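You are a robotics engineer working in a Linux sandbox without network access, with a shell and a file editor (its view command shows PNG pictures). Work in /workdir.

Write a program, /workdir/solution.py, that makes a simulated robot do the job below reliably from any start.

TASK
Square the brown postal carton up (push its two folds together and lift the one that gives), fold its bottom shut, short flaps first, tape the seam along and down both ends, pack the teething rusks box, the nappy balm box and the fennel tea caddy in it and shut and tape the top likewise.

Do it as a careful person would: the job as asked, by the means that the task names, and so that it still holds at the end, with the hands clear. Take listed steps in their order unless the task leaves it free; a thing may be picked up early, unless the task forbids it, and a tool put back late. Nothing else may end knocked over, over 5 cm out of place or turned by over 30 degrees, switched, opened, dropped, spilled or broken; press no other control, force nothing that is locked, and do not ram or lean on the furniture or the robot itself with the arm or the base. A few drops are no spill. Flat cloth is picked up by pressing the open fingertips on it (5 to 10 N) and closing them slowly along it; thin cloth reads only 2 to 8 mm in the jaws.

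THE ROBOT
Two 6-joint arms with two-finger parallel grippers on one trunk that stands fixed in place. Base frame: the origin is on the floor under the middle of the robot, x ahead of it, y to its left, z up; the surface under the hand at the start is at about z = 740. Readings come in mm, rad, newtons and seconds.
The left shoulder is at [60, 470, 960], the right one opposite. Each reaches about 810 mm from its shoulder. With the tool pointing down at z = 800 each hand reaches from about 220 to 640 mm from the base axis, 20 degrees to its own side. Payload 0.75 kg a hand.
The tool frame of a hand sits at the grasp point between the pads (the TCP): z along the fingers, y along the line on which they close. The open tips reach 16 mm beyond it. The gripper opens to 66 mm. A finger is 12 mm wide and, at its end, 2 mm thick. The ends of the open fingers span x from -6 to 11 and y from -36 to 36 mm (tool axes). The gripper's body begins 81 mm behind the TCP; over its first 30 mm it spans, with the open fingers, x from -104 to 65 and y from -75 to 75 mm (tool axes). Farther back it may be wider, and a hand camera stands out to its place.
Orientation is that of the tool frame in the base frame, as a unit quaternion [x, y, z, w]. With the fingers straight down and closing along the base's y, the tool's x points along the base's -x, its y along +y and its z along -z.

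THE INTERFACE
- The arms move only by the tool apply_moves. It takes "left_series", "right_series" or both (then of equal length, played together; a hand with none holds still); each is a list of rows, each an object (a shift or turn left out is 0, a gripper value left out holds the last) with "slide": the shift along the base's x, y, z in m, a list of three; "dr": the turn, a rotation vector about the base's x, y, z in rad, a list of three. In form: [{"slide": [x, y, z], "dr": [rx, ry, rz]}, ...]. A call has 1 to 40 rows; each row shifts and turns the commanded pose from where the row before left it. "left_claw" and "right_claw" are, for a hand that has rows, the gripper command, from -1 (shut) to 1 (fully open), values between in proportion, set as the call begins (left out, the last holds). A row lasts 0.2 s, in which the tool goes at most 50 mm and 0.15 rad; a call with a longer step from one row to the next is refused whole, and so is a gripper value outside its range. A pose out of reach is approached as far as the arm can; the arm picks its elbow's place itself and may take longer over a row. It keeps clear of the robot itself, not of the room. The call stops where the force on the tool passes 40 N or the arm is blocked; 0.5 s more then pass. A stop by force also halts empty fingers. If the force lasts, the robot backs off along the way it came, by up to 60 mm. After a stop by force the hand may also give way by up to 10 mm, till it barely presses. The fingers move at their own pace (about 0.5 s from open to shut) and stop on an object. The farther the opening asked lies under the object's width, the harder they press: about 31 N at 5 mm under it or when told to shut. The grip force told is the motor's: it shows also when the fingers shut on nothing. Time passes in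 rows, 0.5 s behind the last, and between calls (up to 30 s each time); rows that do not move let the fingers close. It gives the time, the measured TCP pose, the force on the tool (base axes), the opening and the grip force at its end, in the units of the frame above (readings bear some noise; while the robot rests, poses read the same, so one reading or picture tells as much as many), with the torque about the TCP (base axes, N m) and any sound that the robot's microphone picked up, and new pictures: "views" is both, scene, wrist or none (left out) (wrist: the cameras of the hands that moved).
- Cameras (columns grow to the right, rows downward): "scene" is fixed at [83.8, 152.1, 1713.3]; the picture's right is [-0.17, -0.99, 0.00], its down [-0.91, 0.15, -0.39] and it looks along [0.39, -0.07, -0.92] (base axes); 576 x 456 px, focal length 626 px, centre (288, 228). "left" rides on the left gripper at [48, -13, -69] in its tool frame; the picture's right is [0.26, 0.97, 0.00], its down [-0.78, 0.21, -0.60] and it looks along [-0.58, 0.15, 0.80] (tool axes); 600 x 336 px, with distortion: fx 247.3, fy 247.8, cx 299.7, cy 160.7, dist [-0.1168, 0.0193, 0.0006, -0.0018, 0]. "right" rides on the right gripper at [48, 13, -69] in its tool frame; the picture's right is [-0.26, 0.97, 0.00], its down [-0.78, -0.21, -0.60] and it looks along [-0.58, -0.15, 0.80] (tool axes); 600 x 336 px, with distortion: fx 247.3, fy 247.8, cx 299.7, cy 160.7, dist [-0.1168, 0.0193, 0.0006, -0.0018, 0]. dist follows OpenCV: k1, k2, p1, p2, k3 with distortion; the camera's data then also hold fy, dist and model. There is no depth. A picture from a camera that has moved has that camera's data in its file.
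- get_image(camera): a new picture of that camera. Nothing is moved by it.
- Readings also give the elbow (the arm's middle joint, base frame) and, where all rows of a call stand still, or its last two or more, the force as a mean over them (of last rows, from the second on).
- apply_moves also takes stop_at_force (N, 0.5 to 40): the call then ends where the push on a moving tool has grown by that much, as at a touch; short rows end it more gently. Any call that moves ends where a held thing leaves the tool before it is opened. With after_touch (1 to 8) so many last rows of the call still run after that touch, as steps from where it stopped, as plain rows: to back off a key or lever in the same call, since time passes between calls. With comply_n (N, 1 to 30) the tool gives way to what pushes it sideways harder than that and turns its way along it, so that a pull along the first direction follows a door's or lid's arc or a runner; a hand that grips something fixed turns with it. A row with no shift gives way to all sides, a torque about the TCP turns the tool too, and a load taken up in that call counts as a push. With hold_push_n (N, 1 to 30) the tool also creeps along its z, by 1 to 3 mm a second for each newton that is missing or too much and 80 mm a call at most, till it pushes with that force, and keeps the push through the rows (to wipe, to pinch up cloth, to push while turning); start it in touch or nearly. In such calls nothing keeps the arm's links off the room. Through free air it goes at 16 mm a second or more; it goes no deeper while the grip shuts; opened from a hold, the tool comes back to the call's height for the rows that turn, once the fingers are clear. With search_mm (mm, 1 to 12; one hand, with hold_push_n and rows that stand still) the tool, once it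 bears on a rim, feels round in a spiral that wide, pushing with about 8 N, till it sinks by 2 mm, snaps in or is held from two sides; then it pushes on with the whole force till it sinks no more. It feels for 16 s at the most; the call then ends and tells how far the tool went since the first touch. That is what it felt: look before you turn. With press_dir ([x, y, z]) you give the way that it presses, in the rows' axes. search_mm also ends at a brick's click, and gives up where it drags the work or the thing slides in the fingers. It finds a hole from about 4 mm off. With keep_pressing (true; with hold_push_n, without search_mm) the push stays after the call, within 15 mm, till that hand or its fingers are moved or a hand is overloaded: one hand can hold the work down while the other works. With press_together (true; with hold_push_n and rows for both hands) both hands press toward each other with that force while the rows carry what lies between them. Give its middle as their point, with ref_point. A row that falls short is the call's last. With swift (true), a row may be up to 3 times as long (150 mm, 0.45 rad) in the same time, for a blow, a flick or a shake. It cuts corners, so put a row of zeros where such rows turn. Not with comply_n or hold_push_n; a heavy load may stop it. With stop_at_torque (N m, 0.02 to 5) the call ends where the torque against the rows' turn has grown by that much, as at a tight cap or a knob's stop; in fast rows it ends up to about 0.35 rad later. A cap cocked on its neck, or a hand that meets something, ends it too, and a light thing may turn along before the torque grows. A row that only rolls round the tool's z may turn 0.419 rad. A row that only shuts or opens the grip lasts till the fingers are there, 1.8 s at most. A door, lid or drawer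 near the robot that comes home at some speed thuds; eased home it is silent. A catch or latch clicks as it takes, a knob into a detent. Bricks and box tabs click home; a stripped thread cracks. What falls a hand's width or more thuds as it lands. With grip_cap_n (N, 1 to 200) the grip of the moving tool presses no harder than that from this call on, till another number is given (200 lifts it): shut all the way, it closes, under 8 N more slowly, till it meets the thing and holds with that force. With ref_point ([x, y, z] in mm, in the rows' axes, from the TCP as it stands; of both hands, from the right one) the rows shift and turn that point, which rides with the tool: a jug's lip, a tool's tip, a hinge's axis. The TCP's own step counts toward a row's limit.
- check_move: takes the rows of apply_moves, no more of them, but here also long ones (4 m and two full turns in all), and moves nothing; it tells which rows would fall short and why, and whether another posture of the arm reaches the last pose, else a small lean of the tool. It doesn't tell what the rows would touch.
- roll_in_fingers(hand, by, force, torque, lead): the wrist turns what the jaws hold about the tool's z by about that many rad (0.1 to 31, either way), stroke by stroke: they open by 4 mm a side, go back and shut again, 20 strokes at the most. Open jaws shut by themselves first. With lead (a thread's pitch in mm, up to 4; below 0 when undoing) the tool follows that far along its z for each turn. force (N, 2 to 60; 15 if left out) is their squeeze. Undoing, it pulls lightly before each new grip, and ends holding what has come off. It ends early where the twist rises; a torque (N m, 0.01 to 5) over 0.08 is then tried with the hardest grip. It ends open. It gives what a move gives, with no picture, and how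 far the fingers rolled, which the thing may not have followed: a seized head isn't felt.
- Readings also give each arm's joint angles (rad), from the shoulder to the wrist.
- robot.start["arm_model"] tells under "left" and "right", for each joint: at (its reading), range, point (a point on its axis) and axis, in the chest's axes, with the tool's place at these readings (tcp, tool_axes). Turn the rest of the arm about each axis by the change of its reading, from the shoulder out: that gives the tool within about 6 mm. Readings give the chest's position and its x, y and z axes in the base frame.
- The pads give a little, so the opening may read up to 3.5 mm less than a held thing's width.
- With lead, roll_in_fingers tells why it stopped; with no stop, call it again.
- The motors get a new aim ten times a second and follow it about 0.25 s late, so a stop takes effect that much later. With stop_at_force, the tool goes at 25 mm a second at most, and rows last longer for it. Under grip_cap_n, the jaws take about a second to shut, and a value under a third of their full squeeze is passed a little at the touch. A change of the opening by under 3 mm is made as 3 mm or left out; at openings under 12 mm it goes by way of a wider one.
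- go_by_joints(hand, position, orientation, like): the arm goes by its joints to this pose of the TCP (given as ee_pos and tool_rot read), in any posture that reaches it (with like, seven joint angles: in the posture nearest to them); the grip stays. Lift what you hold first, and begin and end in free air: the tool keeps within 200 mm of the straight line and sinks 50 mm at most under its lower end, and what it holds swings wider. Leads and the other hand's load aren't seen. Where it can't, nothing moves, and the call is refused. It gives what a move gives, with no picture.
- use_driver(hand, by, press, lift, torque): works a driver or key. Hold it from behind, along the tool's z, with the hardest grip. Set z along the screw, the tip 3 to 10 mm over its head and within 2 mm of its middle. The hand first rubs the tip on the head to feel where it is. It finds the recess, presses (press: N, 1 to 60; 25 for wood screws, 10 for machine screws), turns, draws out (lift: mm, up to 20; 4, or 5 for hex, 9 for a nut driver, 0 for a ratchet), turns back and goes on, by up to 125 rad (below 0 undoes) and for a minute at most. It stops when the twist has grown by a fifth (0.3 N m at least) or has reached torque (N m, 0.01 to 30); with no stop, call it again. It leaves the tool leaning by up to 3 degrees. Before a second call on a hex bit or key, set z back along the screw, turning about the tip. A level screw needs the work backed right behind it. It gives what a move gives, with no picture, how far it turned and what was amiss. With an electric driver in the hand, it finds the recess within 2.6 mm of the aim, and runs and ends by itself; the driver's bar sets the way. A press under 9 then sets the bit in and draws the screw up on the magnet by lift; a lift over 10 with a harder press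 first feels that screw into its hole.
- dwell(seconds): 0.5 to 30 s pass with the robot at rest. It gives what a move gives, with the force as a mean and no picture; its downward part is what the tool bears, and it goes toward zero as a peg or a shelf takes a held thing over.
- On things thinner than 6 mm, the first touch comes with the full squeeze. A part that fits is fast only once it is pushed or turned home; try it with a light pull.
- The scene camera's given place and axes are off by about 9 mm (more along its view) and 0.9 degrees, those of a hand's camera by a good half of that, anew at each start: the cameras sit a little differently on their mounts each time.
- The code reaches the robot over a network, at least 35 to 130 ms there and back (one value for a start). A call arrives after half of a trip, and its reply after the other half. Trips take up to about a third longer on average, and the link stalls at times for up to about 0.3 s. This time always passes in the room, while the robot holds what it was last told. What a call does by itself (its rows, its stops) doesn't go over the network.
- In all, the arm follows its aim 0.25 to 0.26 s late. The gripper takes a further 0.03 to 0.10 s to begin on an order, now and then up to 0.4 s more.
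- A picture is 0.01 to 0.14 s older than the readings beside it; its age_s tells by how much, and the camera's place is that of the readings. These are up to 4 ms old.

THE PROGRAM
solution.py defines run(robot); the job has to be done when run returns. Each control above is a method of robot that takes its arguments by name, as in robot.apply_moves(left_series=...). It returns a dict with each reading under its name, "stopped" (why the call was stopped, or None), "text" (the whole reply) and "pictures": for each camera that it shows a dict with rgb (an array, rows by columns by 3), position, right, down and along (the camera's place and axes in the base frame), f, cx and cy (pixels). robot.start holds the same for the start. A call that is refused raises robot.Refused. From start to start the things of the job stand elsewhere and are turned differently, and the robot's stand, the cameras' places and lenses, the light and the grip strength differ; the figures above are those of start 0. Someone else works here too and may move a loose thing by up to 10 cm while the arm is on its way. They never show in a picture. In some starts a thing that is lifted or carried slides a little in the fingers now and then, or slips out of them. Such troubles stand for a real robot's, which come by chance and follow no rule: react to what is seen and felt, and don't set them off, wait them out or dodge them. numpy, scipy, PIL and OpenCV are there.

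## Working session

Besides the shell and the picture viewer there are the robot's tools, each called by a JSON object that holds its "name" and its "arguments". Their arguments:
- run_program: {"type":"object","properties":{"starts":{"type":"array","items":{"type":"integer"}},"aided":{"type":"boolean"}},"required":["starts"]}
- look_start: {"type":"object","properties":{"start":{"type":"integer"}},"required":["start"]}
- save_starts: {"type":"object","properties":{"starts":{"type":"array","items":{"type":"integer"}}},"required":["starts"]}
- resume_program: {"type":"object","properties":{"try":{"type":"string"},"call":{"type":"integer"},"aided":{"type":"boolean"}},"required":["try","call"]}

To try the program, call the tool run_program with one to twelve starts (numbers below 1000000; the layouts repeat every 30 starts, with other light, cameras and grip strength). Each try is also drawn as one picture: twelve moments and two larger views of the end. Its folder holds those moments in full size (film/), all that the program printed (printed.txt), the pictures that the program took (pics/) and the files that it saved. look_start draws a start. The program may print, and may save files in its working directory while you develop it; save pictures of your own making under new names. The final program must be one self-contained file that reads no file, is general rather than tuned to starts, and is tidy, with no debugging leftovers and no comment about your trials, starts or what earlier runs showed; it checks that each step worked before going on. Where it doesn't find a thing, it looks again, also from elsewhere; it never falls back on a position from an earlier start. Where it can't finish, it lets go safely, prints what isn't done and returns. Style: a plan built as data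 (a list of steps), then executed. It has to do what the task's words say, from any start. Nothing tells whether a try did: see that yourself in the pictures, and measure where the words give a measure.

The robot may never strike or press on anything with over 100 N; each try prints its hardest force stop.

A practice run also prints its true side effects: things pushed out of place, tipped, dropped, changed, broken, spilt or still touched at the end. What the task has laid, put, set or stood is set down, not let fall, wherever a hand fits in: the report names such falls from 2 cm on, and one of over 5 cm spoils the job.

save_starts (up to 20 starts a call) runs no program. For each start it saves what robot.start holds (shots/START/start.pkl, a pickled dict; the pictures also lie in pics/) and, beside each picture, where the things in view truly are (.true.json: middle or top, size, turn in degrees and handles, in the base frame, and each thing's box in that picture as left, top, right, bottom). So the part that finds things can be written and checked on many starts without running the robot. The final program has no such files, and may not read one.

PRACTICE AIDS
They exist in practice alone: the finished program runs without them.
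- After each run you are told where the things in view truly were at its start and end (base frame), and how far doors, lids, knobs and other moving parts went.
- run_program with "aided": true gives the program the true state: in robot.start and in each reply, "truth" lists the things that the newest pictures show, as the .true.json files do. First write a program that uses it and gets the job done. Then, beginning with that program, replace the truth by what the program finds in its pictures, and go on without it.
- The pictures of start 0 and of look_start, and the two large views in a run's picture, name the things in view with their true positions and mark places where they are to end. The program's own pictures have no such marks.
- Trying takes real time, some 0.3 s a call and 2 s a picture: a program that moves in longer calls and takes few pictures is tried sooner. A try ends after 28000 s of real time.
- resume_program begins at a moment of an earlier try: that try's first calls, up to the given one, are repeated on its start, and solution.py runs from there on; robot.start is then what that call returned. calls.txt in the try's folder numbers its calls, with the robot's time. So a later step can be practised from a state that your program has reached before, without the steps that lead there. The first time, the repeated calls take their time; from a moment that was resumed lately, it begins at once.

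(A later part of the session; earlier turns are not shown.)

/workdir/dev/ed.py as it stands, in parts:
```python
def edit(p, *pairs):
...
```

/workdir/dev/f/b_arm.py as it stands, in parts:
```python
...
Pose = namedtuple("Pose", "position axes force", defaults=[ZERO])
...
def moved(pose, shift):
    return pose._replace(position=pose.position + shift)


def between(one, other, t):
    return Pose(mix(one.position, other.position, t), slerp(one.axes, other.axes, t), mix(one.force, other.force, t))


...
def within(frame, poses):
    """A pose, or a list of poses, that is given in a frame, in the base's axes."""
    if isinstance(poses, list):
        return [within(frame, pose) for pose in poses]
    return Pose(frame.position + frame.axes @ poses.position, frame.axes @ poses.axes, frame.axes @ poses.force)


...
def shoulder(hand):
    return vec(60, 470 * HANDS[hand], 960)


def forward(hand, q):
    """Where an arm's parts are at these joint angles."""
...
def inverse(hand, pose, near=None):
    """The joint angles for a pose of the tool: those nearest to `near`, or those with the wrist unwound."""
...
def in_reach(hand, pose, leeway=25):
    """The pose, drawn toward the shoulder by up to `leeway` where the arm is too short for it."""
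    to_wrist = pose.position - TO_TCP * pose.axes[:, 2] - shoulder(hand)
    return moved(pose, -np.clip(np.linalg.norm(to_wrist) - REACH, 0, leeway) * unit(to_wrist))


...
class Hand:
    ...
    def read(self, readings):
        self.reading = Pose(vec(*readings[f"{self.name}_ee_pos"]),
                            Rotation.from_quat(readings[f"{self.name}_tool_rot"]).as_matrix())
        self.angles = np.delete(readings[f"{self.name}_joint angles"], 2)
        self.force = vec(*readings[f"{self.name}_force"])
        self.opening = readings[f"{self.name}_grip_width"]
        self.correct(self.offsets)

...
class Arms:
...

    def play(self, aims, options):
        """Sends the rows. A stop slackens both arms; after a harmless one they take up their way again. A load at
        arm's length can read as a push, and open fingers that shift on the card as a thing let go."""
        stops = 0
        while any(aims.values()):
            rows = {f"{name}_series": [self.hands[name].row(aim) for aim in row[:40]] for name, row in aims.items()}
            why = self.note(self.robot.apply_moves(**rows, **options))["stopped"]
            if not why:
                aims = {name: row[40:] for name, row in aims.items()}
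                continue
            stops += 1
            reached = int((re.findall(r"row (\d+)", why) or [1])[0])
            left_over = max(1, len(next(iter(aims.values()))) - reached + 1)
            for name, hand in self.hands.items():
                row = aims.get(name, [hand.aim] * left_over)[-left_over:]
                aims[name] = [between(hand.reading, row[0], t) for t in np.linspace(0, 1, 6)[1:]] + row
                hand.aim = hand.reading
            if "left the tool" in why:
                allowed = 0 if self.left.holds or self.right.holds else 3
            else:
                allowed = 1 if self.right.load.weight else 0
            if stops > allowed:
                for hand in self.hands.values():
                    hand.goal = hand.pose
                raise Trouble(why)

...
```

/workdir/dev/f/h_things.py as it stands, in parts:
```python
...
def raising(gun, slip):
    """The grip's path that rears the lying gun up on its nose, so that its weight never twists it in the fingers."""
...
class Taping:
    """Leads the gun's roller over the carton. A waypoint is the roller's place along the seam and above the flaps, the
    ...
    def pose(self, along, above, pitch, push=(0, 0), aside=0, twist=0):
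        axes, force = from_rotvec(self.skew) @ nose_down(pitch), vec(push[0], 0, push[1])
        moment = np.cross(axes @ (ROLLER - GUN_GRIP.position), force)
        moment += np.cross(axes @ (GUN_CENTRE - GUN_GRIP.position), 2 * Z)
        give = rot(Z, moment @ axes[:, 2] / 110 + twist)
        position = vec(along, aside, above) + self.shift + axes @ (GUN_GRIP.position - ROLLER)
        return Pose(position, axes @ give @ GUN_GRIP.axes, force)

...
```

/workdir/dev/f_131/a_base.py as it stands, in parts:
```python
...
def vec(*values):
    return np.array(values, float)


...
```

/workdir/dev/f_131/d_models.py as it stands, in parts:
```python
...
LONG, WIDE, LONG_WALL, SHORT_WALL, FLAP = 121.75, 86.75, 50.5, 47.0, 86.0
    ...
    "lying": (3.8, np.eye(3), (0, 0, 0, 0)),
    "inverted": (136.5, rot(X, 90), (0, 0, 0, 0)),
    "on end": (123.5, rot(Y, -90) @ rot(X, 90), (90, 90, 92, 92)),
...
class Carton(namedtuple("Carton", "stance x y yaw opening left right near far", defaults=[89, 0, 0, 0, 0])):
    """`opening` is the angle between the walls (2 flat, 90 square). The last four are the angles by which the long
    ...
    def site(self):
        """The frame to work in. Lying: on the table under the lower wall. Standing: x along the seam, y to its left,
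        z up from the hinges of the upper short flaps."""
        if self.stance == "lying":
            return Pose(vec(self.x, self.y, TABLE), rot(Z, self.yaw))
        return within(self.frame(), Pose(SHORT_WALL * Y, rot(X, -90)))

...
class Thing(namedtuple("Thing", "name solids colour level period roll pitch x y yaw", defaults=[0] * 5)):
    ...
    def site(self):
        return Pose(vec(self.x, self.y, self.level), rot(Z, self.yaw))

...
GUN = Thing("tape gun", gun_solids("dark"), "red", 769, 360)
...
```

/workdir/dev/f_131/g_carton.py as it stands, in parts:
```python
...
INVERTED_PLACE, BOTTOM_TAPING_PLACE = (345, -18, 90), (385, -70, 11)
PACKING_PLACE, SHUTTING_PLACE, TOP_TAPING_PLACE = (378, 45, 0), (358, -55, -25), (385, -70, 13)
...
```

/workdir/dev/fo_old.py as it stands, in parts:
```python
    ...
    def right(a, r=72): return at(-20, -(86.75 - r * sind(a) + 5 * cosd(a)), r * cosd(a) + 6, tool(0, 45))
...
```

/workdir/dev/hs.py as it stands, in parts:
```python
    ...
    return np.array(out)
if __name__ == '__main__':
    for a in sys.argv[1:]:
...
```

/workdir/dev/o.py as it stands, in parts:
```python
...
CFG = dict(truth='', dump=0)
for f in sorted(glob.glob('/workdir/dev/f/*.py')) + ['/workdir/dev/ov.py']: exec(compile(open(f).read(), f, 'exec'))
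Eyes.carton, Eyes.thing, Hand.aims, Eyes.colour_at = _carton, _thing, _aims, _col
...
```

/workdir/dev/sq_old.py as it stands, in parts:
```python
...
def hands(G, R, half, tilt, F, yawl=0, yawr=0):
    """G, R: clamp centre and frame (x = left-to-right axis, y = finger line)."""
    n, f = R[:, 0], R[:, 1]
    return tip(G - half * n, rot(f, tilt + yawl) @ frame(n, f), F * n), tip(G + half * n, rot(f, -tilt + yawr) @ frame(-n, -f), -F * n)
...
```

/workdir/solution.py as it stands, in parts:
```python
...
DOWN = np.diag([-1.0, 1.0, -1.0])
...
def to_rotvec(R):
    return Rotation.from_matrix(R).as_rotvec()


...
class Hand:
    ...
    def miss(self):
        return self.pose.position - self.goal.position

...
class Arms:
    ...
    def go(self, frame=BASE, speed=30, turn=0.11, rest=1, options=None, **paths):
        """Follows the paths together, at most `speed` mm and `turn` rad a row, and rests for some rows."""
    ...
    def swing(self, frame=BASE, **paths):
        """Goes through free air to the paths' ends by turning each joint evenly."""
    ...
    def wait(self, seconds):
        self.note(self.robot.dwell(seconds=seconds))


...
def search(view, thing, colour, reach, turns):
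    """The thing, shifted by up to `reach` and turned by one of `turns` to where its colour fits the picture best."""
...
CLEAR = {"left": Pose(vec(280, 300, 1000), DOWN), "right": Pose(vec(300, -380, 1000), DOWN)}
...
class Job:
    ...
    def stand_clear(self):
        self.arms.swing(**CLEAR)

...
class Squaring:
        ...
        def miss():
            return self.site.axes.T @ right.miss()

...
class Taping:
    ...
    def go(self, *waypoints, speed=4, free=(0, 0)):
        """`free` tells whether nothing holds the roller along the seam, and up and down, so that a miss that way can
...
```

```bash
cd /workdir; grep -n "_PLACE\b.*=\|^CLEAR\|^HOLDING\|^GUN_GRIP" dev/f/*.py; sed -n '/^class Carton/,/^def /p' dev/f/d_models.py | head -60; cat dev/ed.py; cat > dev/bo.py <<'EOF'
import glob, numpy as np
src = ''.join(open(f).read() + '\n' for f in sorted(glob.glob('/workdir/dev/f/*.py')))
exec(src)
np.set_printoptions(precision=0, suppress=True, linewidth=200)
LIM = np.degrees(vec([-3.05, 3.05], [-1.81, 1.22], [0.035, 3.1], [-3.05, 3.05], [-1.83, 2.19], [-3.05, 3.05]))
class J: pass
def taping(carton):
    j = J(); j.arms = None; j.carton = carton; return Taping(j)
NORMAL = [(160, 50, 56, (0, 0), -120), (160, 40, 56), (158, -44, 58), (135, -46, 77), (135, -6, 75), (132, 20, 66), (104, 12, 66), (40, 11, 66), (-30, 11, 66), (-80, 11, 66), (-126, 11, 66), (-132, 18, 40), (-143, 8, 28), (-135, -11, 28), (-135, -43, 28)]
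def trace(poses, q):
    Q, D = [], []
    for a, b in zip(poses, poses[1:]):
        for t in np.linspace(0, 1, 30):
            q = inverse('right', between(a, b, t), q); Q.append(np.degrees(q)); w = forward('right', q).wrist - shoulder('right'); D.append((np.hypot(*w[:2]), np.linalg.norm(w)))
    return np.array(Q), np.array(D), q
def report(way_of, cartons):
    for carton in cartons:
        t = taping(carton); P = lambda w: in_reach('right', within(t.site(), t.pose(*w)), 200)
        gun = GUN._replace(x=440, y=-390, yaw=5); lay = raising(gun, np.zeros(6))[::-1]
        q = inverse('right', lay[0]); prev = lay[0]; print(carton[:4])
        for w in NORMAL:
            q = trace([prev, P(w)], q)[2]; prev = P(w)
            Q, D, _ = trace([prev] + [P(v) for v in way_of(w)] + [moved(lay[0], 60 * Z), lay[0]], q)
            over = np.maximum(Q - LIM[:, 1], LIM[:, 0] - Q).max(0)
            print('  ', w[:3], 'q', np.degrees(q), 'over', over, 'minD', D.min(0), 'jump %.0f' % np.abs(np.diff(Q, axis=0)).max(), 'end', Q[-1])
def old(w):
    along, above, pitch = w[:3]
    along, above = (160 * np.sign(along), above) if abs(along) > LONG else (along, max(above, 20))
    return (along, above, min(pitch, 60)), (along, 80, min(pitch + 20, 56)), (along, 85, 56, (0, 0), -200)
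def new(w):
    along, above, pitch = w[:3]
    along, above = (160 * np.sign(along), above) if abs(along) > LONG and above < 5 else (along, max(above, 20))
    return (along, above, min(pitch, 60)), (along, 70, min(pitch + 17, 56)), (max(along, -100), 85, 60, (0, 0), -200)
C = [Carton('upright', *TOP_TAPING_PLACE, 88, 90, 90, 90, 90), Carton('inverted', *BOTTOM_TAPING_PLACE, 88, 90, 90, 90, 90)]
if __name__ == '__main__':
    report(old, C); report(new, C)
EOF
python3 dev/bo.py
```

```text
dev/f/d_models.py:100:GUN_GRIP = Pose(vec(-44, -17.5, 2), rot(Y, -12) @ DOWN)
dev/f/g_carton.py:3:CLEAR = {"left": Pose(vec(280, 300, 1000), DOWN), "right": Pose(vec(300, -380, 1000), DOWN)}
dev/f/g_carton.py:85:FLAT_PLACE, SQUARING_PLACE = (315, 20, -90), (410, -60, -90)
dev/f/g_carton.py:250:INVERTED_PLACE, BOTTOM_TAPING_PLACE = (345, -18, 90), (385, -70, 11)
dev/f/g_carton.py:251:PACKING_PLACE, SHUTTING_PLACE, TOP_TAPING_PLACE = (378, 45, 0), (358, -55, -25), (385, -70, 13)
dev/f/g_carton.py:568:HOLDING = rot(Z, -25) @ rot(Y, -38) @ DOWN
dev/f/i_plan.py:17:    Step("keep the seam in the gun's reach", drag_shut, BOTTOM_TAPING_PLACE, back=1),
dev/f/i_plan.py:34:    Step("keep the seam in the gun's reach", drag_shut, TOP_TAPING_PLACE, back=1),
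class Carton(namedtuple("Carton", "stance x y yaw opening left right near far", defaults=[89, 0, 0, 0, 0])):
    """`opening` is the angle between the walls (2 flat, 90 square). The last four are the angles by which the long
    (left, right) and the short (near, far) flaps of the end that is being worked on are folded in."""

    def frame(self):
        """At the middle: x along a long wall, y along the folds, z across."""
        height, tilt, _ = STANCES[self.stance]
        axes = rot(Z, self.yaw) @ tilt
        rise = 85 * axes @ vec(cosd(self.opening), 0, sind(self.opening)) if self.stance == "lying" else 0
        return Pose(vec(self.x, self.y, TABLE + height) + rise, axes)

    def site(self):
        """The frame to work in. Lying: on the table under the lower wall. Standing: x along the seam, y to its left,
        z up from the hinges of the upper short flaps."""
        if self.stance == "lying":
            return Pose(vec(self.x, self.y, TABLE), rot(Z, self.yaw))
        return within(self.frame(), Pose(SHORT_WALL * Y, rot(X, -90)))

    def parts(self):
        middle, axes, _ = self.frame()
        slant = vec(cosd(self.opening), 0, sind(self.opening))
        across = np.cross(Y, slant)
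        walls = ((LONG_PANELS, -85 * slant, -Z), (LONG_PANELS, 85 * slant, Z),
                 (SHORT_PANELS, -120 * X, -across), (SHORT_PANELS, 120 * X, across))
        parts = []
        for ((wall, flap, height), centre, out), *angles in zip(walls, STANCES[self.stance][2], self[-4:]):
            parts.append(Part(middle + axes @ centre, axes @ axes_zy(out, Y), wall))
            for end, angle in zip((-Y, Y), angles):
                turned = axes_zy(out * cosd(angle) + end * sind(angle), end * cosd(angle) - out * sind(angle))
                parts.append(Part(middle + axes @ (centre + 1.75 * out + height * end), axes @ turned, flap))
        return parts


class Thing(namedtuple("Thing", "name solids colour level period roll pitch x y yaw", defaults=[0] * 5)):
    """Something to pick up. It is found by `colour`, has its origin at the height `level`, and looks the same
    again after a turn by `period` (0: by any angle). `roll` and `pitch` tell which way up it rests."""

    def site(self):
        return Pose(vec(self.x, self.y, self.level), rot(Z, self.yaw))

    def tilt(self):
        return Pose(ZERO, rot(Y, self.pitch) @ rot(X, self.roll))

    def parts(self):
        return place(self.solids, *within(self.site(), self.tilt())[:2])


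RUSKS = Thing("teething rusks box", [block((-52.5, 52.5), (-23, 23), (0, 69.5)),
                                     block((-52.5, 52.5), (-23, 23), (69.5, 70), "yellow")],
              "yellow", 744, 180, yaw=-90)
BALM = Thing("nappy balm box", [block((-55, 55), (-20, 20), (0, 32), "blue"),
                                block((-55, 55), (-20, -8), (32, 34), "blue"),
                                block((-55, 55), (-8, 20), (32, 34))], "blue", 744, 180, yaw=-90)
CADDY = Thing("fennel tea caddy", [drum(0, 0, 26.5, (0, 66), "green"),
                                   drum(0, 0, 26.5, (66, 72))], "green", 744, 0, yaw=-90)


def gun_solids(roller_colour):
def edit(p, *pairs):
    p='/workdir/dev/f/'+p if '/' not in p else p; s=open(p).read()
    for a,b in zip(pairs[::2],pairs[1::2]):
        if isinstance(a,tuple):
            i=s.index(a[0]); j=s.index(a[1],i) if a[1] else len(s); s=s[:i]+b+s[j:]
        else:
            assert s.count(a)==1,(p,a,s.count(a)); s=s.replace(a,b)
    open(p,'w').write(s)
('upright', 385, -70, 13)
   (160, 50, 56) q [13. 26. 84. 83. 80. 36.] over [-147.  -41.  -74.  -88.  -17. -130.] minD [410. 423.] jump 1 end [-25.  19. 103.  67. 104.  28.]
   (160, 40, 56) q [27. 29. 80. 87. 67. 37.] over [-147.  -41.  -74.  -87.  -17. -130.] minD [410. 423.] jump 1 end [-25.  19. 103.  67. 104.  28.]
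   (158, -44, 58) q [27. 37. 83. 92. 67. 28.] over [-147.  -33.  -74.  -83.  -17. -130.] minD [410. 423.] jump 1 end [-25.  19. 103.  67. 104.  28.]
   (135, -46, 77) q [26. 45. 65. 84. 71. 59.] over [-147.  -25.  -63.  -84.  -17. -116.] minD [410. 423.] jump 1 end [-25.  19. 103.  67. 104.  28.]
   (135, -6, 75) q [26. 40. 65. 83. 71. 61.] over [-147.  -29.  -63.  -87.  -17. -114.] minD [410. 423.] jump 1 end [-25.  19. 103.  67. 104.  28.]
   (132, 20, 66) q [27. 32. 78. 85. 69. 48.] over [-147.  -37.  -74.  -88.  -17. -126.] minD [410. 423.] jump 1 end [-25.  19. 103.  67. 104.  28.]
   (104, 12, 66) q [28. 27. 87. 88. 67. 43.] over [-146.  -43.  -75.  -85.  -17. -132.] minD [403. 423.] jump 1 end [-25.  19. 103.  67. 104.  28.]
   (40, 11, 66) q [ 30.  17. 104.  92.  65.  36.] over [-143.  -51.  -66.  -81.  -17. -137.] minD [347. 388.] jump 1 end [-25.  19. 103.  67. 104.  28.]
   (-30, 11, 66) q [ 34.   6. 119.  96.  63.  30.] over [-138.  -51.  -52.  -76.  -17. -137.] minD [277. 328.] jump 1 end [-25.  19. 103.  67. 104.  28.]
   (-80, 11, 66) q [ 37.  -1. 129. 100.  60.  27.] over [-134.  -51.  -43.  -72.  -17. -137.] minD [227. 287.] jump 2 end [-25.  19. 103.  67. 104.  28.]
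   (-126, 11, 66) q [ 42.  -8. 137. 103.  57.  25.] over [-123.  -51.  -31.  -62.  -17. -137.] minD [147. 228.] jump 3 end [-25.  19. 103.  67. 104.  28.]
   (-132, 18, 40) q [ 58. -15. 156. 132.  52. -23.] over [-110.  -51.  -19.  -34.  -17. -137.] minD [147. 169.] jump 3 end [-25.  19. 103.  67. 104.  28.]
   (-143, 8, 28) q [ 70.  -7. 163. 155.  63. -54.] over [ -99.  -51.  -13.  -13.  -17. -118.] minD [134. 137.] jump 3 end [-25.  19. 103.  67. 104.  28.]
   (-135, -11, 28) q [ 67.   1. 163. 153.  70. -57.] over [ -99.  -51.  -12.  -12.  -17. -115.] minD [134. 134.] jump 3 end [-25.  19. 103.  67. 104.  28.]
   (-135, -43, 28) q [ 67.  14. 163. 155.  82. -62.] over [ -99.  -51.  -12.  -11.  -17. -111.] minD [134. 136.] jump 3 end [-25.  19. 103.  67. 104.  28.]
('inverted', 385, -70, 11)
   (160, 50, 56) q [13. 20. 77. 81. 80. 49.] over [-147.  -46.  -63.  -93.  -17. -115.] minD [410. 423.] jump 2 end [-25.  19. 103.  67. 104.  28.]
   (160, 40, 56) q [27. 24. 72. 82. 66. 52.] over [-147.  -46.  -63.  -93.  -17. -115.] minD [410. 423.] jump 2 end [-25.  19. 103.  67. 104.  28.]
   (158, -44, 58) q [27. 29. 80. 87. 65. 40.] over [-147.  -41.  -63.  -87.  -17. -115.] minD [410. 423.] jump 2 end [-25.  19. 103.  67. 104.  28.]
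   (135, -46, 77) q [26. 38. 61. 81. 71. 71.] over [-147.  -32.  -59.  -88.  -17. -104.] minD [410. 423.] jump 2 end [-25.  19. 103.  67. 104.  28.]
   (135, -6, 75) q [26. 35. 58. 79. 72. 74.] over [-147.  -35.  -56.  -91.  -17. -101.] minD [410. 423.] jump 2 end [-25.  19. 103.  67. 104.  28.]
   (132, 20, 66) q [27. 26. 70. 81. 68. 62.] over [-147.  -42.  -63.  -93.  -17. -112.] minD [410. 423.] jump 2 end [-25.  19. 103.  67. 104.  28.]
   (104, 12, 66) q [28. 21. 80. 83. 67. 58.] over [-145.  -49.  -75.  -90.  -17. -117.] minD [397. 423.] jump 1 end [-25.  19. 103.  67. 104.  28.]
   (40, 11, 66) q [31. 10. 97. 86. 63. 52.] over [-142.  -51.  -75.  -87.  -17. -123.] minD [335. 423.] jump 1 end [-25.  19. 103.  67. 104.  28.]
   (-30, 11, 66) q [ 35.  -2. 112.  89.  59.  48.] over [-137.  -51.  -62.  -84.  -17. -125.] minD [265. 371.] jump 1 end [-25.  19. 103.  67. 104.  28.]
   (-80, 11, 66) q [ 39. -10. 121.  91.  56.  47.] over [-132.  -51.  -53.  -82.  -17. -124.] minD [215. 335.] jump 2 end [-25.  19. 103.  67. 104.  28.]
   (-126, 11, 66) q [ 44. -18. 128.  92.  51.  48.] over [-119.  -51.  -41.  -78.  -16. -116.] minD [136. 279.] jump 3 end [-25.  19. 103.  67. 104.  28.]
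   (-132, 18, 40) q [ 61. -30. 146. 117.  34.   2.] over [-105.  -51.  -30.  -50.  -16. -116.] minD [136. 223.] jump 3 end [-25.  19. 103.  67. 104.  28.]
   (-143, 8, 28) q [ 74. -29. 155. 151.  34. -41.] over [ -94.  -51.  -21.  -13.  -16. -121.] minD [125. 182.] jump 4 end [-25.  19. 103.  67. 104.  28.]
   (-135, -11, 28) q [ 72. -24. 157. 151.  41. -43.] over [ -94.  -51.  -19.  -11.  -16. -121.] minD [125. 171.] jump 4 end [-25.  19. 103.  67. 104.  28.]
   (-135, -43, 28) q [ 72. -16. 160. 156.  51. -50.] over [ -94.  -51.  -16.   -8.  -16. -119.] minD [125. 155.] jump 4 end [-25.  19. 103.  67. 104.  28.]
('upright', 385, -70, 13)
   (160, 50, 56) q [13. 26. 84. 83. 80. 36.] over [-147.  -41.  -70.  -88.  -17. -127.] minD [410. 423.] jump 2 end [-25.  19. 103.  67. 104.  28.]
   (160, 40, 56) q [27. 29. 80. 87. 67. 37.] over [-147.  -41.  -70.  -87.  -17. -127.] minD [410. 423.] jump 2 end [-25.  19. 103.  67. 104.  28.]
   (158, -44, 58) q [27. 37. 83. 92. 67. 28.] over [-147.  -33.  -70.  -83.  -17. -127.] minD [410. 423.] jump 2 end [-25.  19. 103.  67. 104.  28.]
   (135, -46, 77) q [26. 45. 65. 84. 71. 59.] over [-147.  -25.  -63.  -84.  -17. -116.] minD [410. 423.] jump 2 end [-25.  19. 103.  67. 104.  28.]
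   (135, -6, 75) q [26. 40. 65. 83. 71. 61.] over [-147.  -29.  -63.  -87.  -17. -114.] minD [410. 423.] jump 2 end [-25.  19. 103.  67. 104.  28.]
   (132, 20, 66) q [27. 32. 78. 85. 69. 48.] over [-147.  -38.  -75.  -86.  -17. -126.] minD [410. 423.] jump 1 end [-25.  19. 103.  67. 104.  28.]
   (104, 12, 66) q [28. 27. 87. 88. 67. 43.] over [-146.  -43.  -75.  -85.  -17. -132.] minD [407. 423.] jump 1 end [-25.  19. 103.  67. 104.  28.]
   (40, 11, 66) q [ 30.  17. 104.  92.  65.  36.] over [-143.  -51.  -67.  -81.  -17. -137.] minD [355. 394.] jump 1 end [-25.  19. 103.  67. 104.  28.]
   (-30, 11, 66) q [ 34.   6. 119.  96.  63.  30.] over [-138.  -51.  -53.  -76.  -17. -137.] minD [285. 333.] jump 1 end [-25.  19. 103.  67. 104.  28.]
   (-80, 11, 66) q [ 37.  -1. 129. 100.  60.  27.] over [-134.  -51.  -44.  -72.  -17. -137.] minD [235. 291.] jump 2 end [-25.  19. 103.  67. 104.  28.]
   (-126, 11, 66) q [ 42.  -8. 137. 103.  57.  25.] over [-128.  -51.  -37.  -68.  -17. -137.] minD [201. 258.] jump 2 end [-25.  19. 103.  67. 104.  28.]
   (-132, 18, 40) q [ 58. -15. 156. 132.  52. -23.] over [-117.  -51.  -22.  -42.  -17. -137.] minD [170. 186.] jump 2 end [-25.  19. 103.  67. 104.  28.]
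   (-143, 8, 28) q [ 70.  -7. 163. 155.  63. -54.] over [-105.  -51.  -14.  -20.  -17. -121.] minD [142. 145.] jump 3 end [-25.  19. 103.  67. 104.  28.]
   (-135, -11, 28) q [ 67.   1. 163. 153.  70. -57.] over [ -99.  -51.  -12.  -12.  -17. -115.] minD [134. 134.] jump 3 end [-25.  19. 103.  67. 104.  28.]
   (-135, -43, 28) q [ 67.  14. 163. 155.  82. -62.] over [ -99.  -51.  -12.  -11.  -17. -111.] minD [134. 136.] jump 3 end [-25.  19. 103.  67. 104.  28.]
('inverted', 385, -70, 11)
   (160, 50, 56) q [13. 20. 77. 81. 80. 49.] over [-147.  -46.  -61.  -93.  -17. -113.] minD [410. 423.] jump 2 end [-25.  19. 103.  67. 104.  28.]
   (160, 40, 56) q [27. 24. 72. 82. 66. 52.] over [-147.  -46.  -61.  -93.  -17. -113.] minD [410. 423.] jump 2 end [-25.  19. 103.  67. 104.  28.]
   (158, -44, 58) q [27. 29. 80. 87. 65. 40.] over [-147.  -41.  -61.  -87.  -17. -113.] minD [410. 423.] jump 2 end [-25.  19. 103.  67. 104.  28.]
   (135, -46, 77) q [26. 38. 61. 81. 71. 71.] over [-147.  -32.  -59.  -88.  -17. -104.] minD [410. 423.] jump 2 end [-25.  19. 103.  67. 104.  28.]
   (135, -6, 75) q [26. 35. 58. 79. 72. 74.] over [-147.  -35.  -56.  -91.  -17. -101.] minD [410. 423.] jump 2 end [-25.  19. 103.  67. 104.  28.]
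   (132, 20, 66) q [27. 26. 70. 81. 68. 62.] over [-146.  -44.  -68.  -91.  -17. -112.] minD [409. 423.] jump 2 end [-25.  19. 103.  67. 104.  28.]
   (104, 12, 66) q [28. 21. 80. 83. 67. 58.] over [-145.  -49.  -75.  -90.  -17. -117.] minD [403. 423.] jump 1 end [-25.  19. 103.  67. 104.  28.]
   (40, 11, 66) q [31. 10. 97. 86. 63. 52.] over [-142.  -51.  -75.  -87.  -17. -123.] minD [344. 423.] jump 1 end [-25.  19. 103.  67. 104.  28.]
   (-30, 11, 66) q [ 35.  -2. 112.  89.  59.  48.] over [-137.  -51.  -62.  -84.  -17. -125.] minD [275. 371.] jump 1 end [-25.  19. 103.  67. 104.  28.]
   (-80, 11, 66) q [ 39. -10. 121.  91.  56.  47.] over [-132.  -51.  -53.  -82.  -17. -123.] minD [225. 335.] jump 2 end [-25.  19. 103.  67. 104.  28.]
   (-126, 11, 66) q [ 44. -18. 128.  92.  51.  48.] over [-126.  -51.  -47.  -81.  -17. -121.] minD [193. 305.] jump 2 end [-25.  19. 103.  67. 104.  28.]
   (-132, 18, 40) q [ 61. -30. 146. 117.  34.   2.] over [-113.  -51.  -32.  -57.  -17. -121.] minD [173. 235.] jump 2 end [-25.  19. 103.  67. 104.  28.]
   (-143, 8, 28) q [ 74. -29. 155. 151.  34. -41.] over [-100.  -51.  -22.  -23.  -17. -124.] minD [149. 187.] jump 3 end [-25.  19. 103.  67. 104.  28.]
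   (-135, -11, 28) q [ 72. -24. 157. 151.  41. -43.] over [ -94.  -51.  -19.  -11.  -17. -123.] minD [142. 171.] jump 4 end [-25.  19. 103.  67. 104.  28.]
   (-135, -43, 28) q [ 72. -16. 160. 156.  51. -50.] over [ -94.  -51.  -16.   -8.  -17. -119.] minD [142. 155.] jump 4 end [-25.  19. 103.  67. 104.  28.]
```

```bash
cd /workdir; dev/B final; cat >> solution.py <<'EOF'


def run(robot):
    np.set_printoptions(precision=0, suppress=True, linewidth=200)
    job = Job(robot); arms = job.arms
    note = arms.note
    def noted(reply):
        print('TEXT', reply['text'][:330].replace('\n', ' | '), [k for k in reply if not k.startswith(('left', 'right'))] if 'short' in reply['text'] else '', flush=True)
        return note(reply)
    job.stand_clear()
    job.carton = Carton('upright', 370, -80, 13, 88, 90, 90, 90, 90)
    t = Taping(job)
    P = lambda *w: within(t.site(), t.pose(*w))
    arms.swing(right=P(40, 30, 66))
    arms.go(speed=20, right=[P(-126, 11, 66), P(-132, 18, 40), P(-143, 8, 28)])
    print(np.degrees(arms.right.angles), arms.right.miss())
    arms.note = noted
    arms.go(speed=8, right=[P(-160, -11, 28), P(-175, 20, 28), P(-190, 30, 28, (0, 0), -200), P(-100, 85, 60, (0, 0), -200)])
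    print(np.degrees(arms.right.angles), arms.right.miss())
    arms.wait(1)
    print(np.degrees(arms.right.angles), arms.right.miss())
    arms.go(speed=8, right=moved(arms.right.goal, 30 * X))
    print(np.degrees(arms.right.angles), arms.right.miss())
EOF
```

```text
(no output)
```

{"name": "run_program", "arguments": {"starts": [0], "aided": true}}

```text
start 0: the program ran to its end; ended at 24 s after 7 calls; force stops 0; side effects: none; picture: runs/138_start0/film.png
truly, at the start (base frame, mm): brown postal carton middle [447.0, 34.0, 742.0], turned -96.0 degrees; teething rusks box middle [491.0, 326.0, 779.0], turned -80.0 degrees; brown postal carton inside top [403.0, 39.0, 828.0], turned -96.0 degrees; nappy balm box middle [319.0, 297.0, 761.0], turned -76.0 degrees; fennel tea caddy middle [405.0, 312.0, 780.0], turned -80.0 degrees; brown postal carton back bottom flap middle [337.0, -125.0, 752.0], turned to 0.0 degrees (shut 90.0, open 0.0); brown postal carton front bottom flap middle [354.0, 44.0, 742.0], turned to 0.0 degrees (shut 90.0, open 0.0); brown postal carton back wall middle [430.0, -135.0, 752.0], turned to 178.0 degrees (shut 90.0, open 0.0); brown postal carton left bottom flap middle [361.0, 78.0, 749.0], turned to 0.0 degrees (shut 90.0, open 0.0); brown postal carton left wall middle [451.0, 69.0, 749.0], turned to 2.0 degrees (shut 90.0, open 0.0); brown postal carton back top flap middle [524.0, -144.0, 752.0], turned to 0.0 degrees (shut 90.0, open 0.0); brown postal carton front top flap middle [541.0, 25.0, 742.0], turned to 0.0 degrees (shut 90.0, open 0.0); brown postal carton left top flap middle [540.0, 61.0, 749.0], turned to 0.0 degrees (shut 90.0, open 0.0); cream goods tray middle [407.0,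 312.0, 747.0], turned -80.0 degrees; red tape gun middle [412.0, -336.0, 769.0], turned 5.0 degrees; postal carton leaflet middle [751.0, 47.0, 873.0], turned -89.0 degrees
truly, at the end (base frame, mm): brown postal carton middle [447.0, 34.0, 742.0], turned -96.0 degrees; teething rusks box middle [491.0, 326.0, 779.0], turned -80.0 degrees; brown postal carton inside top [403.0, 39.0, 828.0], turned -96.0 degrees; nappy balm box middle [319.0, 297.0, 761.0], turned -76.0 degrees; fennel tea caddy middle [405.0, 312.0, 780.0], turned -80.0 degrees; cream goods tray middle [407.0, 312.0, 747.0], turned -80.0 degrees; brown postal carton left bottom flap middle [361.0, 78.0, 749.0], turned to 0.0 degrees (shut 90.0, open 0.0); brown postal carton back bottom flap middle [337.0, -125.0, 752.0], turned to 0.0 degrees (shut 90.0, open 0.0); brown postal carton front bottom flap middle [354.0, 44.0, 742.0], turned to 0.0 degrees (shut 90.0, open 0.0); brown postal carton left wall middle [451.0, 69.0, 749.0], turned to 2.0 degrees (shut 90.0, open 0.0); brown postal carton back wall middle [430.0, -135.0, 752.0], turned to 178.0 degrees (shut 90.0, open 0.0); red tape gun middle [412.0, -336.0, 769.0], turned 5.0 degrees; brown postal carton left top flap middle [540.0, 61.0, 749.0], turned to 0.0 degrees (shut 90.0, open 0.0); brown postal carton back top flap middle [524.0, -144.0, 752.0], turned to 0.0 degrees (shut 90.0, open 0.0)
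truly, parts that move: brown postal carton back bottom flap turns from 90 (shut) to 0 (open) degrees: 0 at the start, 0 to 0 on the way, 0 at the end; brown postal carton front bottom flap turns from 90 (shut) to 0 (open) degrees: 0 at the start, 0 to 0 on the way, 0 at the end; brown postal carton back wall turns from 90 (shut) to 0 (open) degrees: 178 at the start, 178 to 178 on the way, 178 at the end; brown postal carton left bottom flap turns from 90 (shut) to 0 (open) degrees: 0 at the start, 0 to 0 on the way, 0 at the end; brown postal carton left wall turns from 90 (shut) to 0 (open) degrees: 2 at the start, 2 to 2 on the way, 2 at the end; brown postal carton back top flap turns from 90 (shut) to 0 (open) degrees: 0 at the start, 0 to 0 on the way, 0 at the end; brown postal carton front top flap turns from 90 (shut) to 0 (open) degrees: 0 at the start, 0 to 0 on the way, 0 at the end; brown postal carton left top flap turns from 90 (shut) to 0 (open) degrees: 0 at the start, 0 to 0 on the way, 0 at the end
[ 75.  -9. 166. 160.  63. -56.] [0. 2. 1.]
TEXT time_s: 16.2 | left_ee_pos: [279.1, 300.6, 998.6] | left_tool_rot: [0.001, 1.0, -0.001, -0.001] | left_force: [3.3, -2.1, 1.0] | left_ft_torque: [0.1, 0.05, -0.03] | left_grip_width: 66.0 | left_grasp_force: 0.0 | left_joint angles: [0.656, -0.246, 0.0, 2.042, 0.003, 1.347, 0.651] | left_elbow: [47.9, 479.0, 1265.0] | right_ee_pos: [64.4, -212.8, ['stopped', 'text', 'time_s', 'chest position', 'chest axes', 'truth', 'pictures']
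TEXT time_s: 21.4 | left_ee_pos: [278.9, 300.6, 998.7] | left_tool_rot: [0.001, 1.0, -0.001, -0.001] | left_force: [2.9, -2.7, 0.1] | left_ft_torque: [0.13, 0.04, -0.02] | left_grip_width: 66.0 | left_grasp_force: 0.1 | left_joint angles: [0.656, -0.248, 0.0, 2.042, 0.003, 1.346, 0.653] | left_elbow: [48.0, 480.0, 1265.0] | right_ee_pos: [201.8, -180. 
[ 30. -26. 145.  94.  64.  25.] [-54. 133. -30.]
TEXT time_s: 22.9 | left_ee_pos: [278.9, 300.6, 998.7] | left_tool_rot: [0.001, 1.0, -0.001, -0.001] | left_force: [2.9, -2.2, 0.6] | left_mean force: [2.88, -2.13, -0.08] | left_ft_torque: [0.12, 0.04, -0.03] | left_grip_width: 66.0 | left_grasp_force: 0.1 | left_joint angles: [0.656, -0.248, 0.0, 2.044, 0.003, 1.346, 0.653] | left_elbow: [48.0, 480. 
[ 30. -26. 145.  94.  64.  25.] [-54. 133. -29.]
TEXT time_s: 24.4 | left_ee_pos: [278.9, 300.6, 998.7] | left_tool_rot: [0.002, 1.0, -0.002, -0.001] | left_force: [2.9, -1.9, 0.2] | left_ft_torque: [0.07, 0.04, -0.02] | left_grip_width: 66.0 | left_grasp_force: 0.2 | left_joint angles: [0.656, -0.248, 0.0, 2.044, 0.003, 1.346, 0.653] | left_elbow: [47.0, 480.1, 1265.0] | right_ee_pos: [231.9, -180. 
[ 26. -20. 140.  92.  68.  24.] [-54. 133. -30.]
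```

```bash
cd /workdir; python3 - <<'EOF'
s=open('solution.py').read()
s=s.replace("reply['text'][:330].replace('\\n', ' | ')", "[l for l in reply['text'].split('\\n') if not l.startswith(('left_','right_','chest','truth','time_s'))][:6], reply['right_ee_pos'], arms.right.aim.position")
open('solution.py','w').write(s)
EOF
grep -n "TEXT" solution.py | cut -c1-200
```

```text
2042:        print('TEXT', [l for l in reply['text'].split('\n') if not l.startswith(('left_','right_','chest','truth','time_s'))][:6], reply['right_ee_pos'], arms.right.aim.position, [k for k in repl
```

{"name": "run_program", "arguments": {"starts": [0], "aided": true}}

```text
start 0: the program ran to its end; ended at 25 s after 7 calls; force stops 0; side effects: none; picture: runs/139_start0/film.png
truly, at the start (base frame, mm): brown postal carton middle [447.0, 34.0, 742.0], turned -96.0 degrees; teething rusks box middle [491.0, 326.0, 779.0], turned -80.0 degrees; brown postal carton inside top [403.0, 39.0, 828.0], turned -96.0 degrees; nappy balm box middle [319.0, 297.0, 761.0], turned -76.0 degrees; fennel tea caddy middle [405.0, 312.0, 780.0], turned -80.0 degrees; brown postal carton back bottom flap middle [337.0, -125.0, 752.0], turned to 0.0 degrees (shut 90.0, open 0.0); brown postal carton front bottom flap middle [354.0, 44.0, 742.0], turned to 0.0 degrees (shut 90.0, open 0.0); brown postal carton back wall middle [430.0, -135.0, 752.0], turned to 178.0 degrees (shut 90.0, open 0.0); brown postal carton left bottom flap middle [361.0, 78.0, 749.0], turned to 0.0 degrees (shut 90.0, open 0.0); brown postal carton left wall middle [451.0, 69.0, 749.0], turned to 2.0 degrees (shut 90.0, open 0.0); brown postal carton back top flap middle [524.0, -144.0, 752.0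], turned to 0.0 degrees (shut 90.0, open 0.0); brown postal carton front top flap middle [541.0, 25.0, 742.0], turned to 0.0 degrees (shut 90.0, open 0.0); brown postal carton left top flap middle [540.0, 61.0, 749.0], turned to 0.0 degrees (shut 90.0, open 0.0); cream goods tray middle [407.0, 312.0, 747.0], turned -80.0 degrees; red tape gun middle [412.0, -336.0, 769.0], turned 5.0 degrees; postal carton leaflet middle [751.0, 47.0, 873.0], turned -89.0 degrees
truly, at the end (base frame, mm): brown postal carton middle [447.0, 34.0, 742.0], turned -96.0 degrees; teething rusks box middle [491.0, 326.0, 779.0], turned -80.0 degrees; brown postal carton inside top [403.0, 39.0, 828.0], turned -96.0 degrees; nappy balm box middle [319.0, 297.0, 761.0], turned -76.0 degrees; fennel tea caddy middle [405.0, 312.0, 780.0], turned -80.0 degrees; cream goods tray middle [407.0, 312.0, 747.0], turned -80.0 degrees; brown postal carton left bottom flap middle [361.0, 78.0, 749.0], turned to 0.0 degrees (shut 90.0, open 0.0); brown postal carton back bottom flap middle [337.0, -125.0, 752.0], turned to 0.0 degrees (shut 90.0, open 0.0); brown postal carton front bottom flap middle [354.0, 44.0, 742.0], turned to 0.0 degrees (shut 90.0, open 0.0); brown postal carton left wall middle [451.0, 69.0, 749.0], turned to 2.0 degrees (shut 90.0, open 0.0); brown postal carton back wall middle [430.0, -135.0, 752.0], turned to 178.0 degrees (shut 90.0, open 0.0); red tape gun middle [412.0, -336.0, 769.0], turned 5.0 degrees; brown postal carton left top flap middle [540.0, 61.0, 749.0], turned to 0.0 degrees (shut 90.0, open 0.0); brown postal carton back top flap middle [524.0, -144.0, 752.0], turned to 0.0 degrees (shut 90.0, open 0.0)
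truly, parts that move: brown postal carton back bottom flap turns from 90 (shut) to 0 (open) degrees: 0 at the start, 0 to 0 on the way, 0 at the end; brown postal carton front bottom flap turns from 90 (shut) to 0 (open) degrees: 0 at the start, 0 to 0 on the way, 0 at the end; brown postal carton back wall turns from 90 (shut) to 0 (open) degrees: 178 at the start, 178 to 178 on the way, 178 at the end; brown postal carton left bottom flap turns from 90 (shut) to 0 (open) degrees: 0 at the start, 0 to 0 on the way, 0 at the end; brown postal carton left wall turns from 90 (shut) to 0 (open) degrees: 2 at the start, 2 to 2 on the way, 2 at the end; brown postal carton back top flap turns from 90 (shut) to 0 (open) degrees: 0 at the start, 0 to 0 on the way, 0 at the end; brown postal carton front top flap turns from 90 (shut) to 0 (open) degrees: 0 at the start, 0 to 0 on the way, 0 at the end; brown postal carton left top flap turns from 90 (shut) to 0 (open) degrees: 0 at the start, 0 to 0 on the way, 0 at the end
[ 75.  -9. 166. 160.  63. -56.] [-0.  2.  1.]
TEXT ["right hand out of reach, approached as far as the arm can: row 18 (row 18: the arm would meet the robot's body; short by 8.0 mm and 0.0 rad)", "right joints allow a turn about the tool's z of: [3.84, -2.094]"] [64.8, -212.9, 986.1] [ 119. -347. 1015.] ['stopped', 'text', 'time_s', 'chest position', 'chest axes', 'truth', 'pictures']
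TEXT ["right joints allow a turn about the tool's z of: [2.618, -3.491]"] [202.2, -180.5, 1078.7] [ 259. -313. 1112.] 
[ 30. -26. 145.  94.  64.  25.] [-54. 133. -29.]
TEXT [] [202.4, -180.4, 1079.0] [ 259. -313. 1112.] 
[ 30. -26. 145.  94.  64.  25.] [-53. 133. -29.]
TEXT ["right joints allow a turn about the tool's z of: [2.618, -3.316]"] [232.6, -180.7, 1078.6] [ 289. -313. 1112.] 
[ 26. -20. 140.  93.  68.  23.] [-53. 133. -29.]
```

```bash
cd /workdir; cp -r dev/f dev/f_137; python3 - <<'EOF'
exec(open('dev/ed.py').read())
edit('b_arm.py', ('    def play(self, aims, options):', '            stops += 1\n'), '''    def play(self, aims, options):
        """Sends the rows. One that is out of reach ends its call, and the way goes on some rows later. A stop slackens
        both arms; after a harmless one they take up their way again. A load at arm's length can read as a push, and
        open fingers that shift on the card as a thing let go."""
        stops = 0
        while any(aims.values()):
            rows = {f"{name}_series": [self.hands[name].row(aim) for aim in row[:40]] for name, row in aims.items()}
            reply = self.note(self.robot.apply_moves(**rows, **options))
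            why, short = reply["stopped"], re.search(r"out of reach.*?row (\\d+)", reply["text"])
            if not why:
                for name, row in aims.items() if short else ():
                    self.hands[name].aim = row[int(short[1]) - 1]
                aims = {name: row[int(short[1]) + 5 if short else 40:] for name, row in aims.items()}
                continue
''')
EOF
sed -n '/def play/,/def fly/p' dev/f/b_arm.py
dev/B final; cat >> solution.py <<'EOF'


def run(robot):
    np.set_printoptions(precision=0, suppress=True, linewidth=200)
    job = Job(robot); arms = job.arms
    note = arms.note
    def noted(reply):
        L = [l for l in reply['text'].split('\n') if 'reach' in l]
        if L: print('TEXT', L[0][52:], reply['right_ee_pos'])
        return note(reply)
    job.stand_clear()
    job.carton = Carton('upright', 370, -80, 13, 88, 90, 90, 90, 90)
    t = Taping(job)
    P = lambda *w: within(t.site(), t.pose(*w))
    arms.note = noted
    def show(s): print(s, np.degrees(arms.right.angles), arms.right.miss(), '%.1f' % np.degrees(np.linalg.norm(to_rotvec(arms.right.pose.axes @ arms.right.goal.axes.T))))
    for speed, a in ((8, -190), (8, -165), (20, -165)):
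        arms.swing(right=P(40, 30, 66)); arms.swing(right=P(40, 30, 66))
        arms.go(speed=20, right=[P(-126, 11, 66), P(-132, 18, 40), P(-143, 8, 28)]); show('a')
        arms.go(speed=speed, right=[P(-160, -11, 28), P(a, 80, 48), P(a, 85, 56, (0, 0), -200), P(-100, 85, 60, (0, 0), -200)]); show('b')
        arms.go(speed=8, right=moved(arms.right.goal, 30 * X)); show('c')
    arms.swing(right=CLEAR['right']); arms.swing(right=CLEAR['right']); show('d')
    arms.go(speed=20, right=[Pose(vec(600, -380, 1000), DOWN), Pose(vec(625, -380, 1000), DOWN)]); show('e')
    arms.go(speed=20, right=CLEAR['right']); show('f')
EOF
```

```text
    def play(self, aims, options):
        """Sends the rows. One that is out of reach ends its call, and the way goes on some rows later. A stop slackens
        both arms; after a harmless one they take up their way again. A load at arm's length can read as a push, and
        open fingers that shift on the card as a thing let go."""
        stops = 0
        while any(aims.values()):
            rows = {f"{name}_series": [self.hands[name].row(aim) for aim in row[:40]] for name, row in aims.items()}
            reply = self.note(self.robot.apply_moves(**rows, **options))
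            why, short = reply["stopped"], re.search(r"out of reach.*?row (\d+)", reply["text"])
            if not why:
                for name, row in aims.items() if short else ():
                    self.hands[name].aim = row[int(short[1]) - 1]
                aims = {name: row[int(short[1]) + 5 if short else 40:] for name, row in aims.items()}
                continue
            stops += 1
            reached = int((re.findall(r"row (\d+)", why) or [1])[0])
            left_over = max(1, len(next(iter(aims.values()))) - reached + 1)
            for name, hand in self.hands.items():
                row = aims.get(name, [hand.aim] * left_over)[-left_over:]
                aims[name] = [between(hand.reading, row[0], t) for t in np.linspace(0, 1, 6)[1:]] + row
                hand.aim = hand.reading
            if "left the tool" in why:
                allowed = 0 if self.left.holds or self.right.holds else 3
            else:
                allowed = 1 if self.right.load.weight else 0
            if stops > allowed:
                for hand in self.hands.values():
                    hand.goal = hand.pose
                raise Trouble(why)

    def fly(self, frame=BASE, speed=30, **paths):
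```

{"name": "run_program", "arguments": {"starts": [0], "aided": true}}

```text
start 0: the program crashed; ended at 72 s after 20 calls; force stops 0; side effects: none; picture: runs/140_start0/film.png
truly, at the start (base frame, mm): brown postal carton middle [447.0, 34.0, 742.0], turned -96.0 degrees; teething rusks box middle [491.0, 326.0, 779.0], turned -80.0 degrees; brown postal carton inside top [403.0, 39.0, 828.0], turned -96.0 degrees; nappy balm box middle [319.0, 297.0, 761.0], turned -76.0 degrees; fennel tea caddy middle [405.0, 312.0, 780.0], turned -80.0 degrees; brown postal carton back bottom flap middle [337.0, -125.0, 752.0], turned to 0.0 degrees (shut 90.0, open 0.0); brown postal carton front bottom flap middle [354.0, 44.0, 742.0], turned to 0.0 degrees (shut 90.0, open 0.0); brown postal carton back wall middle [430.0, -135.0, 752.0], turned to 178.0 degrees (shut 90.0, open 0.0); brown postal carton left bottom flap middle [361.0, 78.0, 749.0], turned to 0.0 degrees (shut 90.0, open 0.0); brown postal carton left wall middle [451.0, 69.0, 749.0], turned to 2.0 degrees (shut 90.0, open 0.0); brown postal carton back top flap middle [524.0, -144.0, 752.0], turned to 0.0 degrees (shut 90.0, open 0.0); brown postal carton front top flap middle [541.0, 25.0, 742.0], turned to 0.0 degrees (shut 90.0, open 0.0); brown postal carton left top flap middle [540.0, 61.0, 749.0], turned to 0.0 degrees (shut 90.0, open 0.0); cream goods tray middle [407.0, 312.0, 747.0], turned -80.0 degrees; red tape gun middle [412.0, -336.0, 769.0], turned 5.0 degrees; postal carton leaflet middle [751.0, 47.0, 873.0], turned -89.0 degrees
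truly, at the end (base frame, mm): brown postal carton middle [447.0, 34.0, 742.0], turned -96.0 degrees; teething rusks box middle [491.0, 326.0, 779.0], turned -80.0 degrees; brown postal carton inside top [403.0, 39.0, 828.0], turned -96.0 degrees; nappy balm box middle [319.0, 297.0, 761.0], turned -76.0 degrees; fennel tea caddy middle [405.0, 312.0, 780.0], turned -80.0 degrees; red tape gun middle [412.0, -336.0, 769.0], turned 5.0 degrees; cream goods tray middle [407.0, 312.0, 747.0], turned -80.0 degrees; brown postal carton right bottom flap middle [337.0, -161.0, 745.0], turned to -0.0 degrees (shut 90.0, open 0.0); brown postal carton left bottom flap middle [361.0, 78.0, 749.0], turned to 0.0 degrees (shut 90.0, open 0.0); brown postal carton right wall middle [427.0, -170.0, 745.0], turned to 2.0 degrees (shut 90.0, open 0.0); brown postal carton back bottom flap middle [337.0, -125.0, 752.0], turned to 0.0 degrees (shut 90.0, open 0.0); brown postal carton front bottom flap middle [354.0, 44.0, 742.0], turned to 0.0 degrees (shut 90.0, open 0.0); brown postal carton back wall middle [430.0, -135.0, 752.0], turned to 178.0 degrees (shut 90.0, open 0.0); brown postal carton left wall middle [451.0, 69.0, 749.0], turned to 2.0 degrees (shut 90.0, open 0.0); brown postal carton back top flap middle [524.0, -144.0, 752.0], turned to 0.0 degrees (shut 90.0, open 0.0); brown postal carton left top flap middle [540.0, 61.0, 749.0], turned to 0.0 degrees (shut 90.0, open 0.0)
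truly, parts that move: brown postal carton back bottom flap turns from 90 (shut) to 0 (open) degrees: 0 at the start, 0 to 0 on the way, 0 at the end; brown postal carton front bottom flap turns from 90 (shut) to 0 (open) degrees: 0 at the start, 0 to 0 on the way, 0 at the end; brown postal carton back wall turns from 90 (shut) to 0 (open) degrees: 178 at the start, 178 to 178 on the way, 178 at the end; brown postal carton left bottom flap turns from 90 (shut) to 0 (open) degrees: 0 at the start, 0 to 0 on the way, 0 at the end; brown postal carton left wall turns from 90 (shut) to 0 (open) degrees: 2 at the start, 2 to 2 on the way, 2 at the end; brown postal carton back top flap turns from 90 (shut) to 0 (open) degrees: 0 at the start, 0 to 0 on the way, 0 at the end; brown postal carton front top flap turns from 90 (shut) to 0 (open) degrees: 0 at the start, 0 to 0 on the way, 0 at the end; brown postal carton left top flap turns from 90 (shut) to 0 (open) degrees: 0 at the start, 0 to 0 on the way, 0 at the end
a [ 74.  -9. 166. 160.  63. -56.] [1. 1. 1.] 0.1
b [-10. -21. 134.  74. 101.  33.] [-0.  0.  1.] 0.4
c [ -9. -15. 129.  74. 100.  31.] [-0. -1. -1.] 0.3
a [ 74.  -9. 166. 160.  63. -56.] [ 3. -0.  0.] 0.3
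b [-10. -21. 134.  74. 101.  32.] [ 2. -1. -1.] 0.4
c [ -9. -15. 129.  74. 100.  31.] [ 1. -1. -1.] 0.5
a [ 75.  -9. 166. 160.  63. -56.] [1. 0. 2.] 0.4
b [-10. -21. 134.  74. 102.  32.] [-1. -1.  0.] 0.2
c [ -9. -15. 129.  74. 100.  32.] [-0. -1. -1.] 0.3
d [ 21. -18. 120.  -0.  78.  20.] [ 1. -0.  1.] 0.5
Traceback (most recent call last):
  File "solution.py", line 2061, in run
    arms.go(speed=20, right=[Pose(vec(600, -380, 1000), DOWN), Pose(vec(625, -380, 1000), DOWN)]); show('e')
    ~~~~~~~^^^^^^^^^^^^^^^^^^^^^^^^^^^^^^^^^^^^^^^^^^^^^^^^^^^^^^^^^^^^^^^^^^^^^^^^^^^^^^^^^^^^^^
  File "solution.py", line 300, in go
    aims = {name: self.hands[name].aims(row[1:] + row[-1:] * rest) for name, row in poses.items()}
                  ~~~~~~~~~~~~~~~~~~~~~^^^^^^^^^^^^^^^^^^^^^^^^^^^
  File "solution.py", line 243, in aims
    q = inverse(self.name, pose, q)
  File "solution.py", line 176, in inverse
    raise Trouble(f"the {hand} hand can't reach {pose.position.round()}")
<run_path>.Trouble: the right hand can't reach [ 612. -380. 1000.]
```

```bash
cd /workdir; python3 - <<'EOF'
s=open('solution.py').read()
i=s.index("    for speed, a in ((8, -190)")
s=s[:i]+'''    for speed, a in ((8, -190), (20, -190), (4, -175)):
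        arms.swing(right=P(40, 30, 66)); arms.swing(right=P(40, 30, 66))
        arms.go(speed=20, right=[P(-126, 11, 66), P(-132, 18, 40), P(-143, 8, 28)]); show('a')
        arms.go(speed=speed, right=[P(-160, -11, 28), P(-175, 20, 28), P(a, 30, 28, (0, 0), -200), P(-100, 85, 60, (0, 0), -200)]); show('b')
        arms.go(speed=8, right=moved(arms.right.goal, 30 * X)); show('c')
    job.carton = Carton('upright', 298, -108, -2, 88, 90, 90, 90, 90)
    arms.swing(right=P(40, 30, 66)); arms.swing(right=P(40, 30, 66)); show('g')
    for along in (0, -40, -80, -110, -130):
        arms.go(speed=4, right=P(along, 11, 66)); show(along)
    arms.go(speed=8, right=[P(-110, 20, 60), P(-110, 80, 56), P(-100, 85, 60, (0, 0), -200)]); show('h')
    arms.swing(right=CLEAR['right']); show('i')
'''
open('solution.py','w').write(s)
EOF
```

```text
(no output)
```

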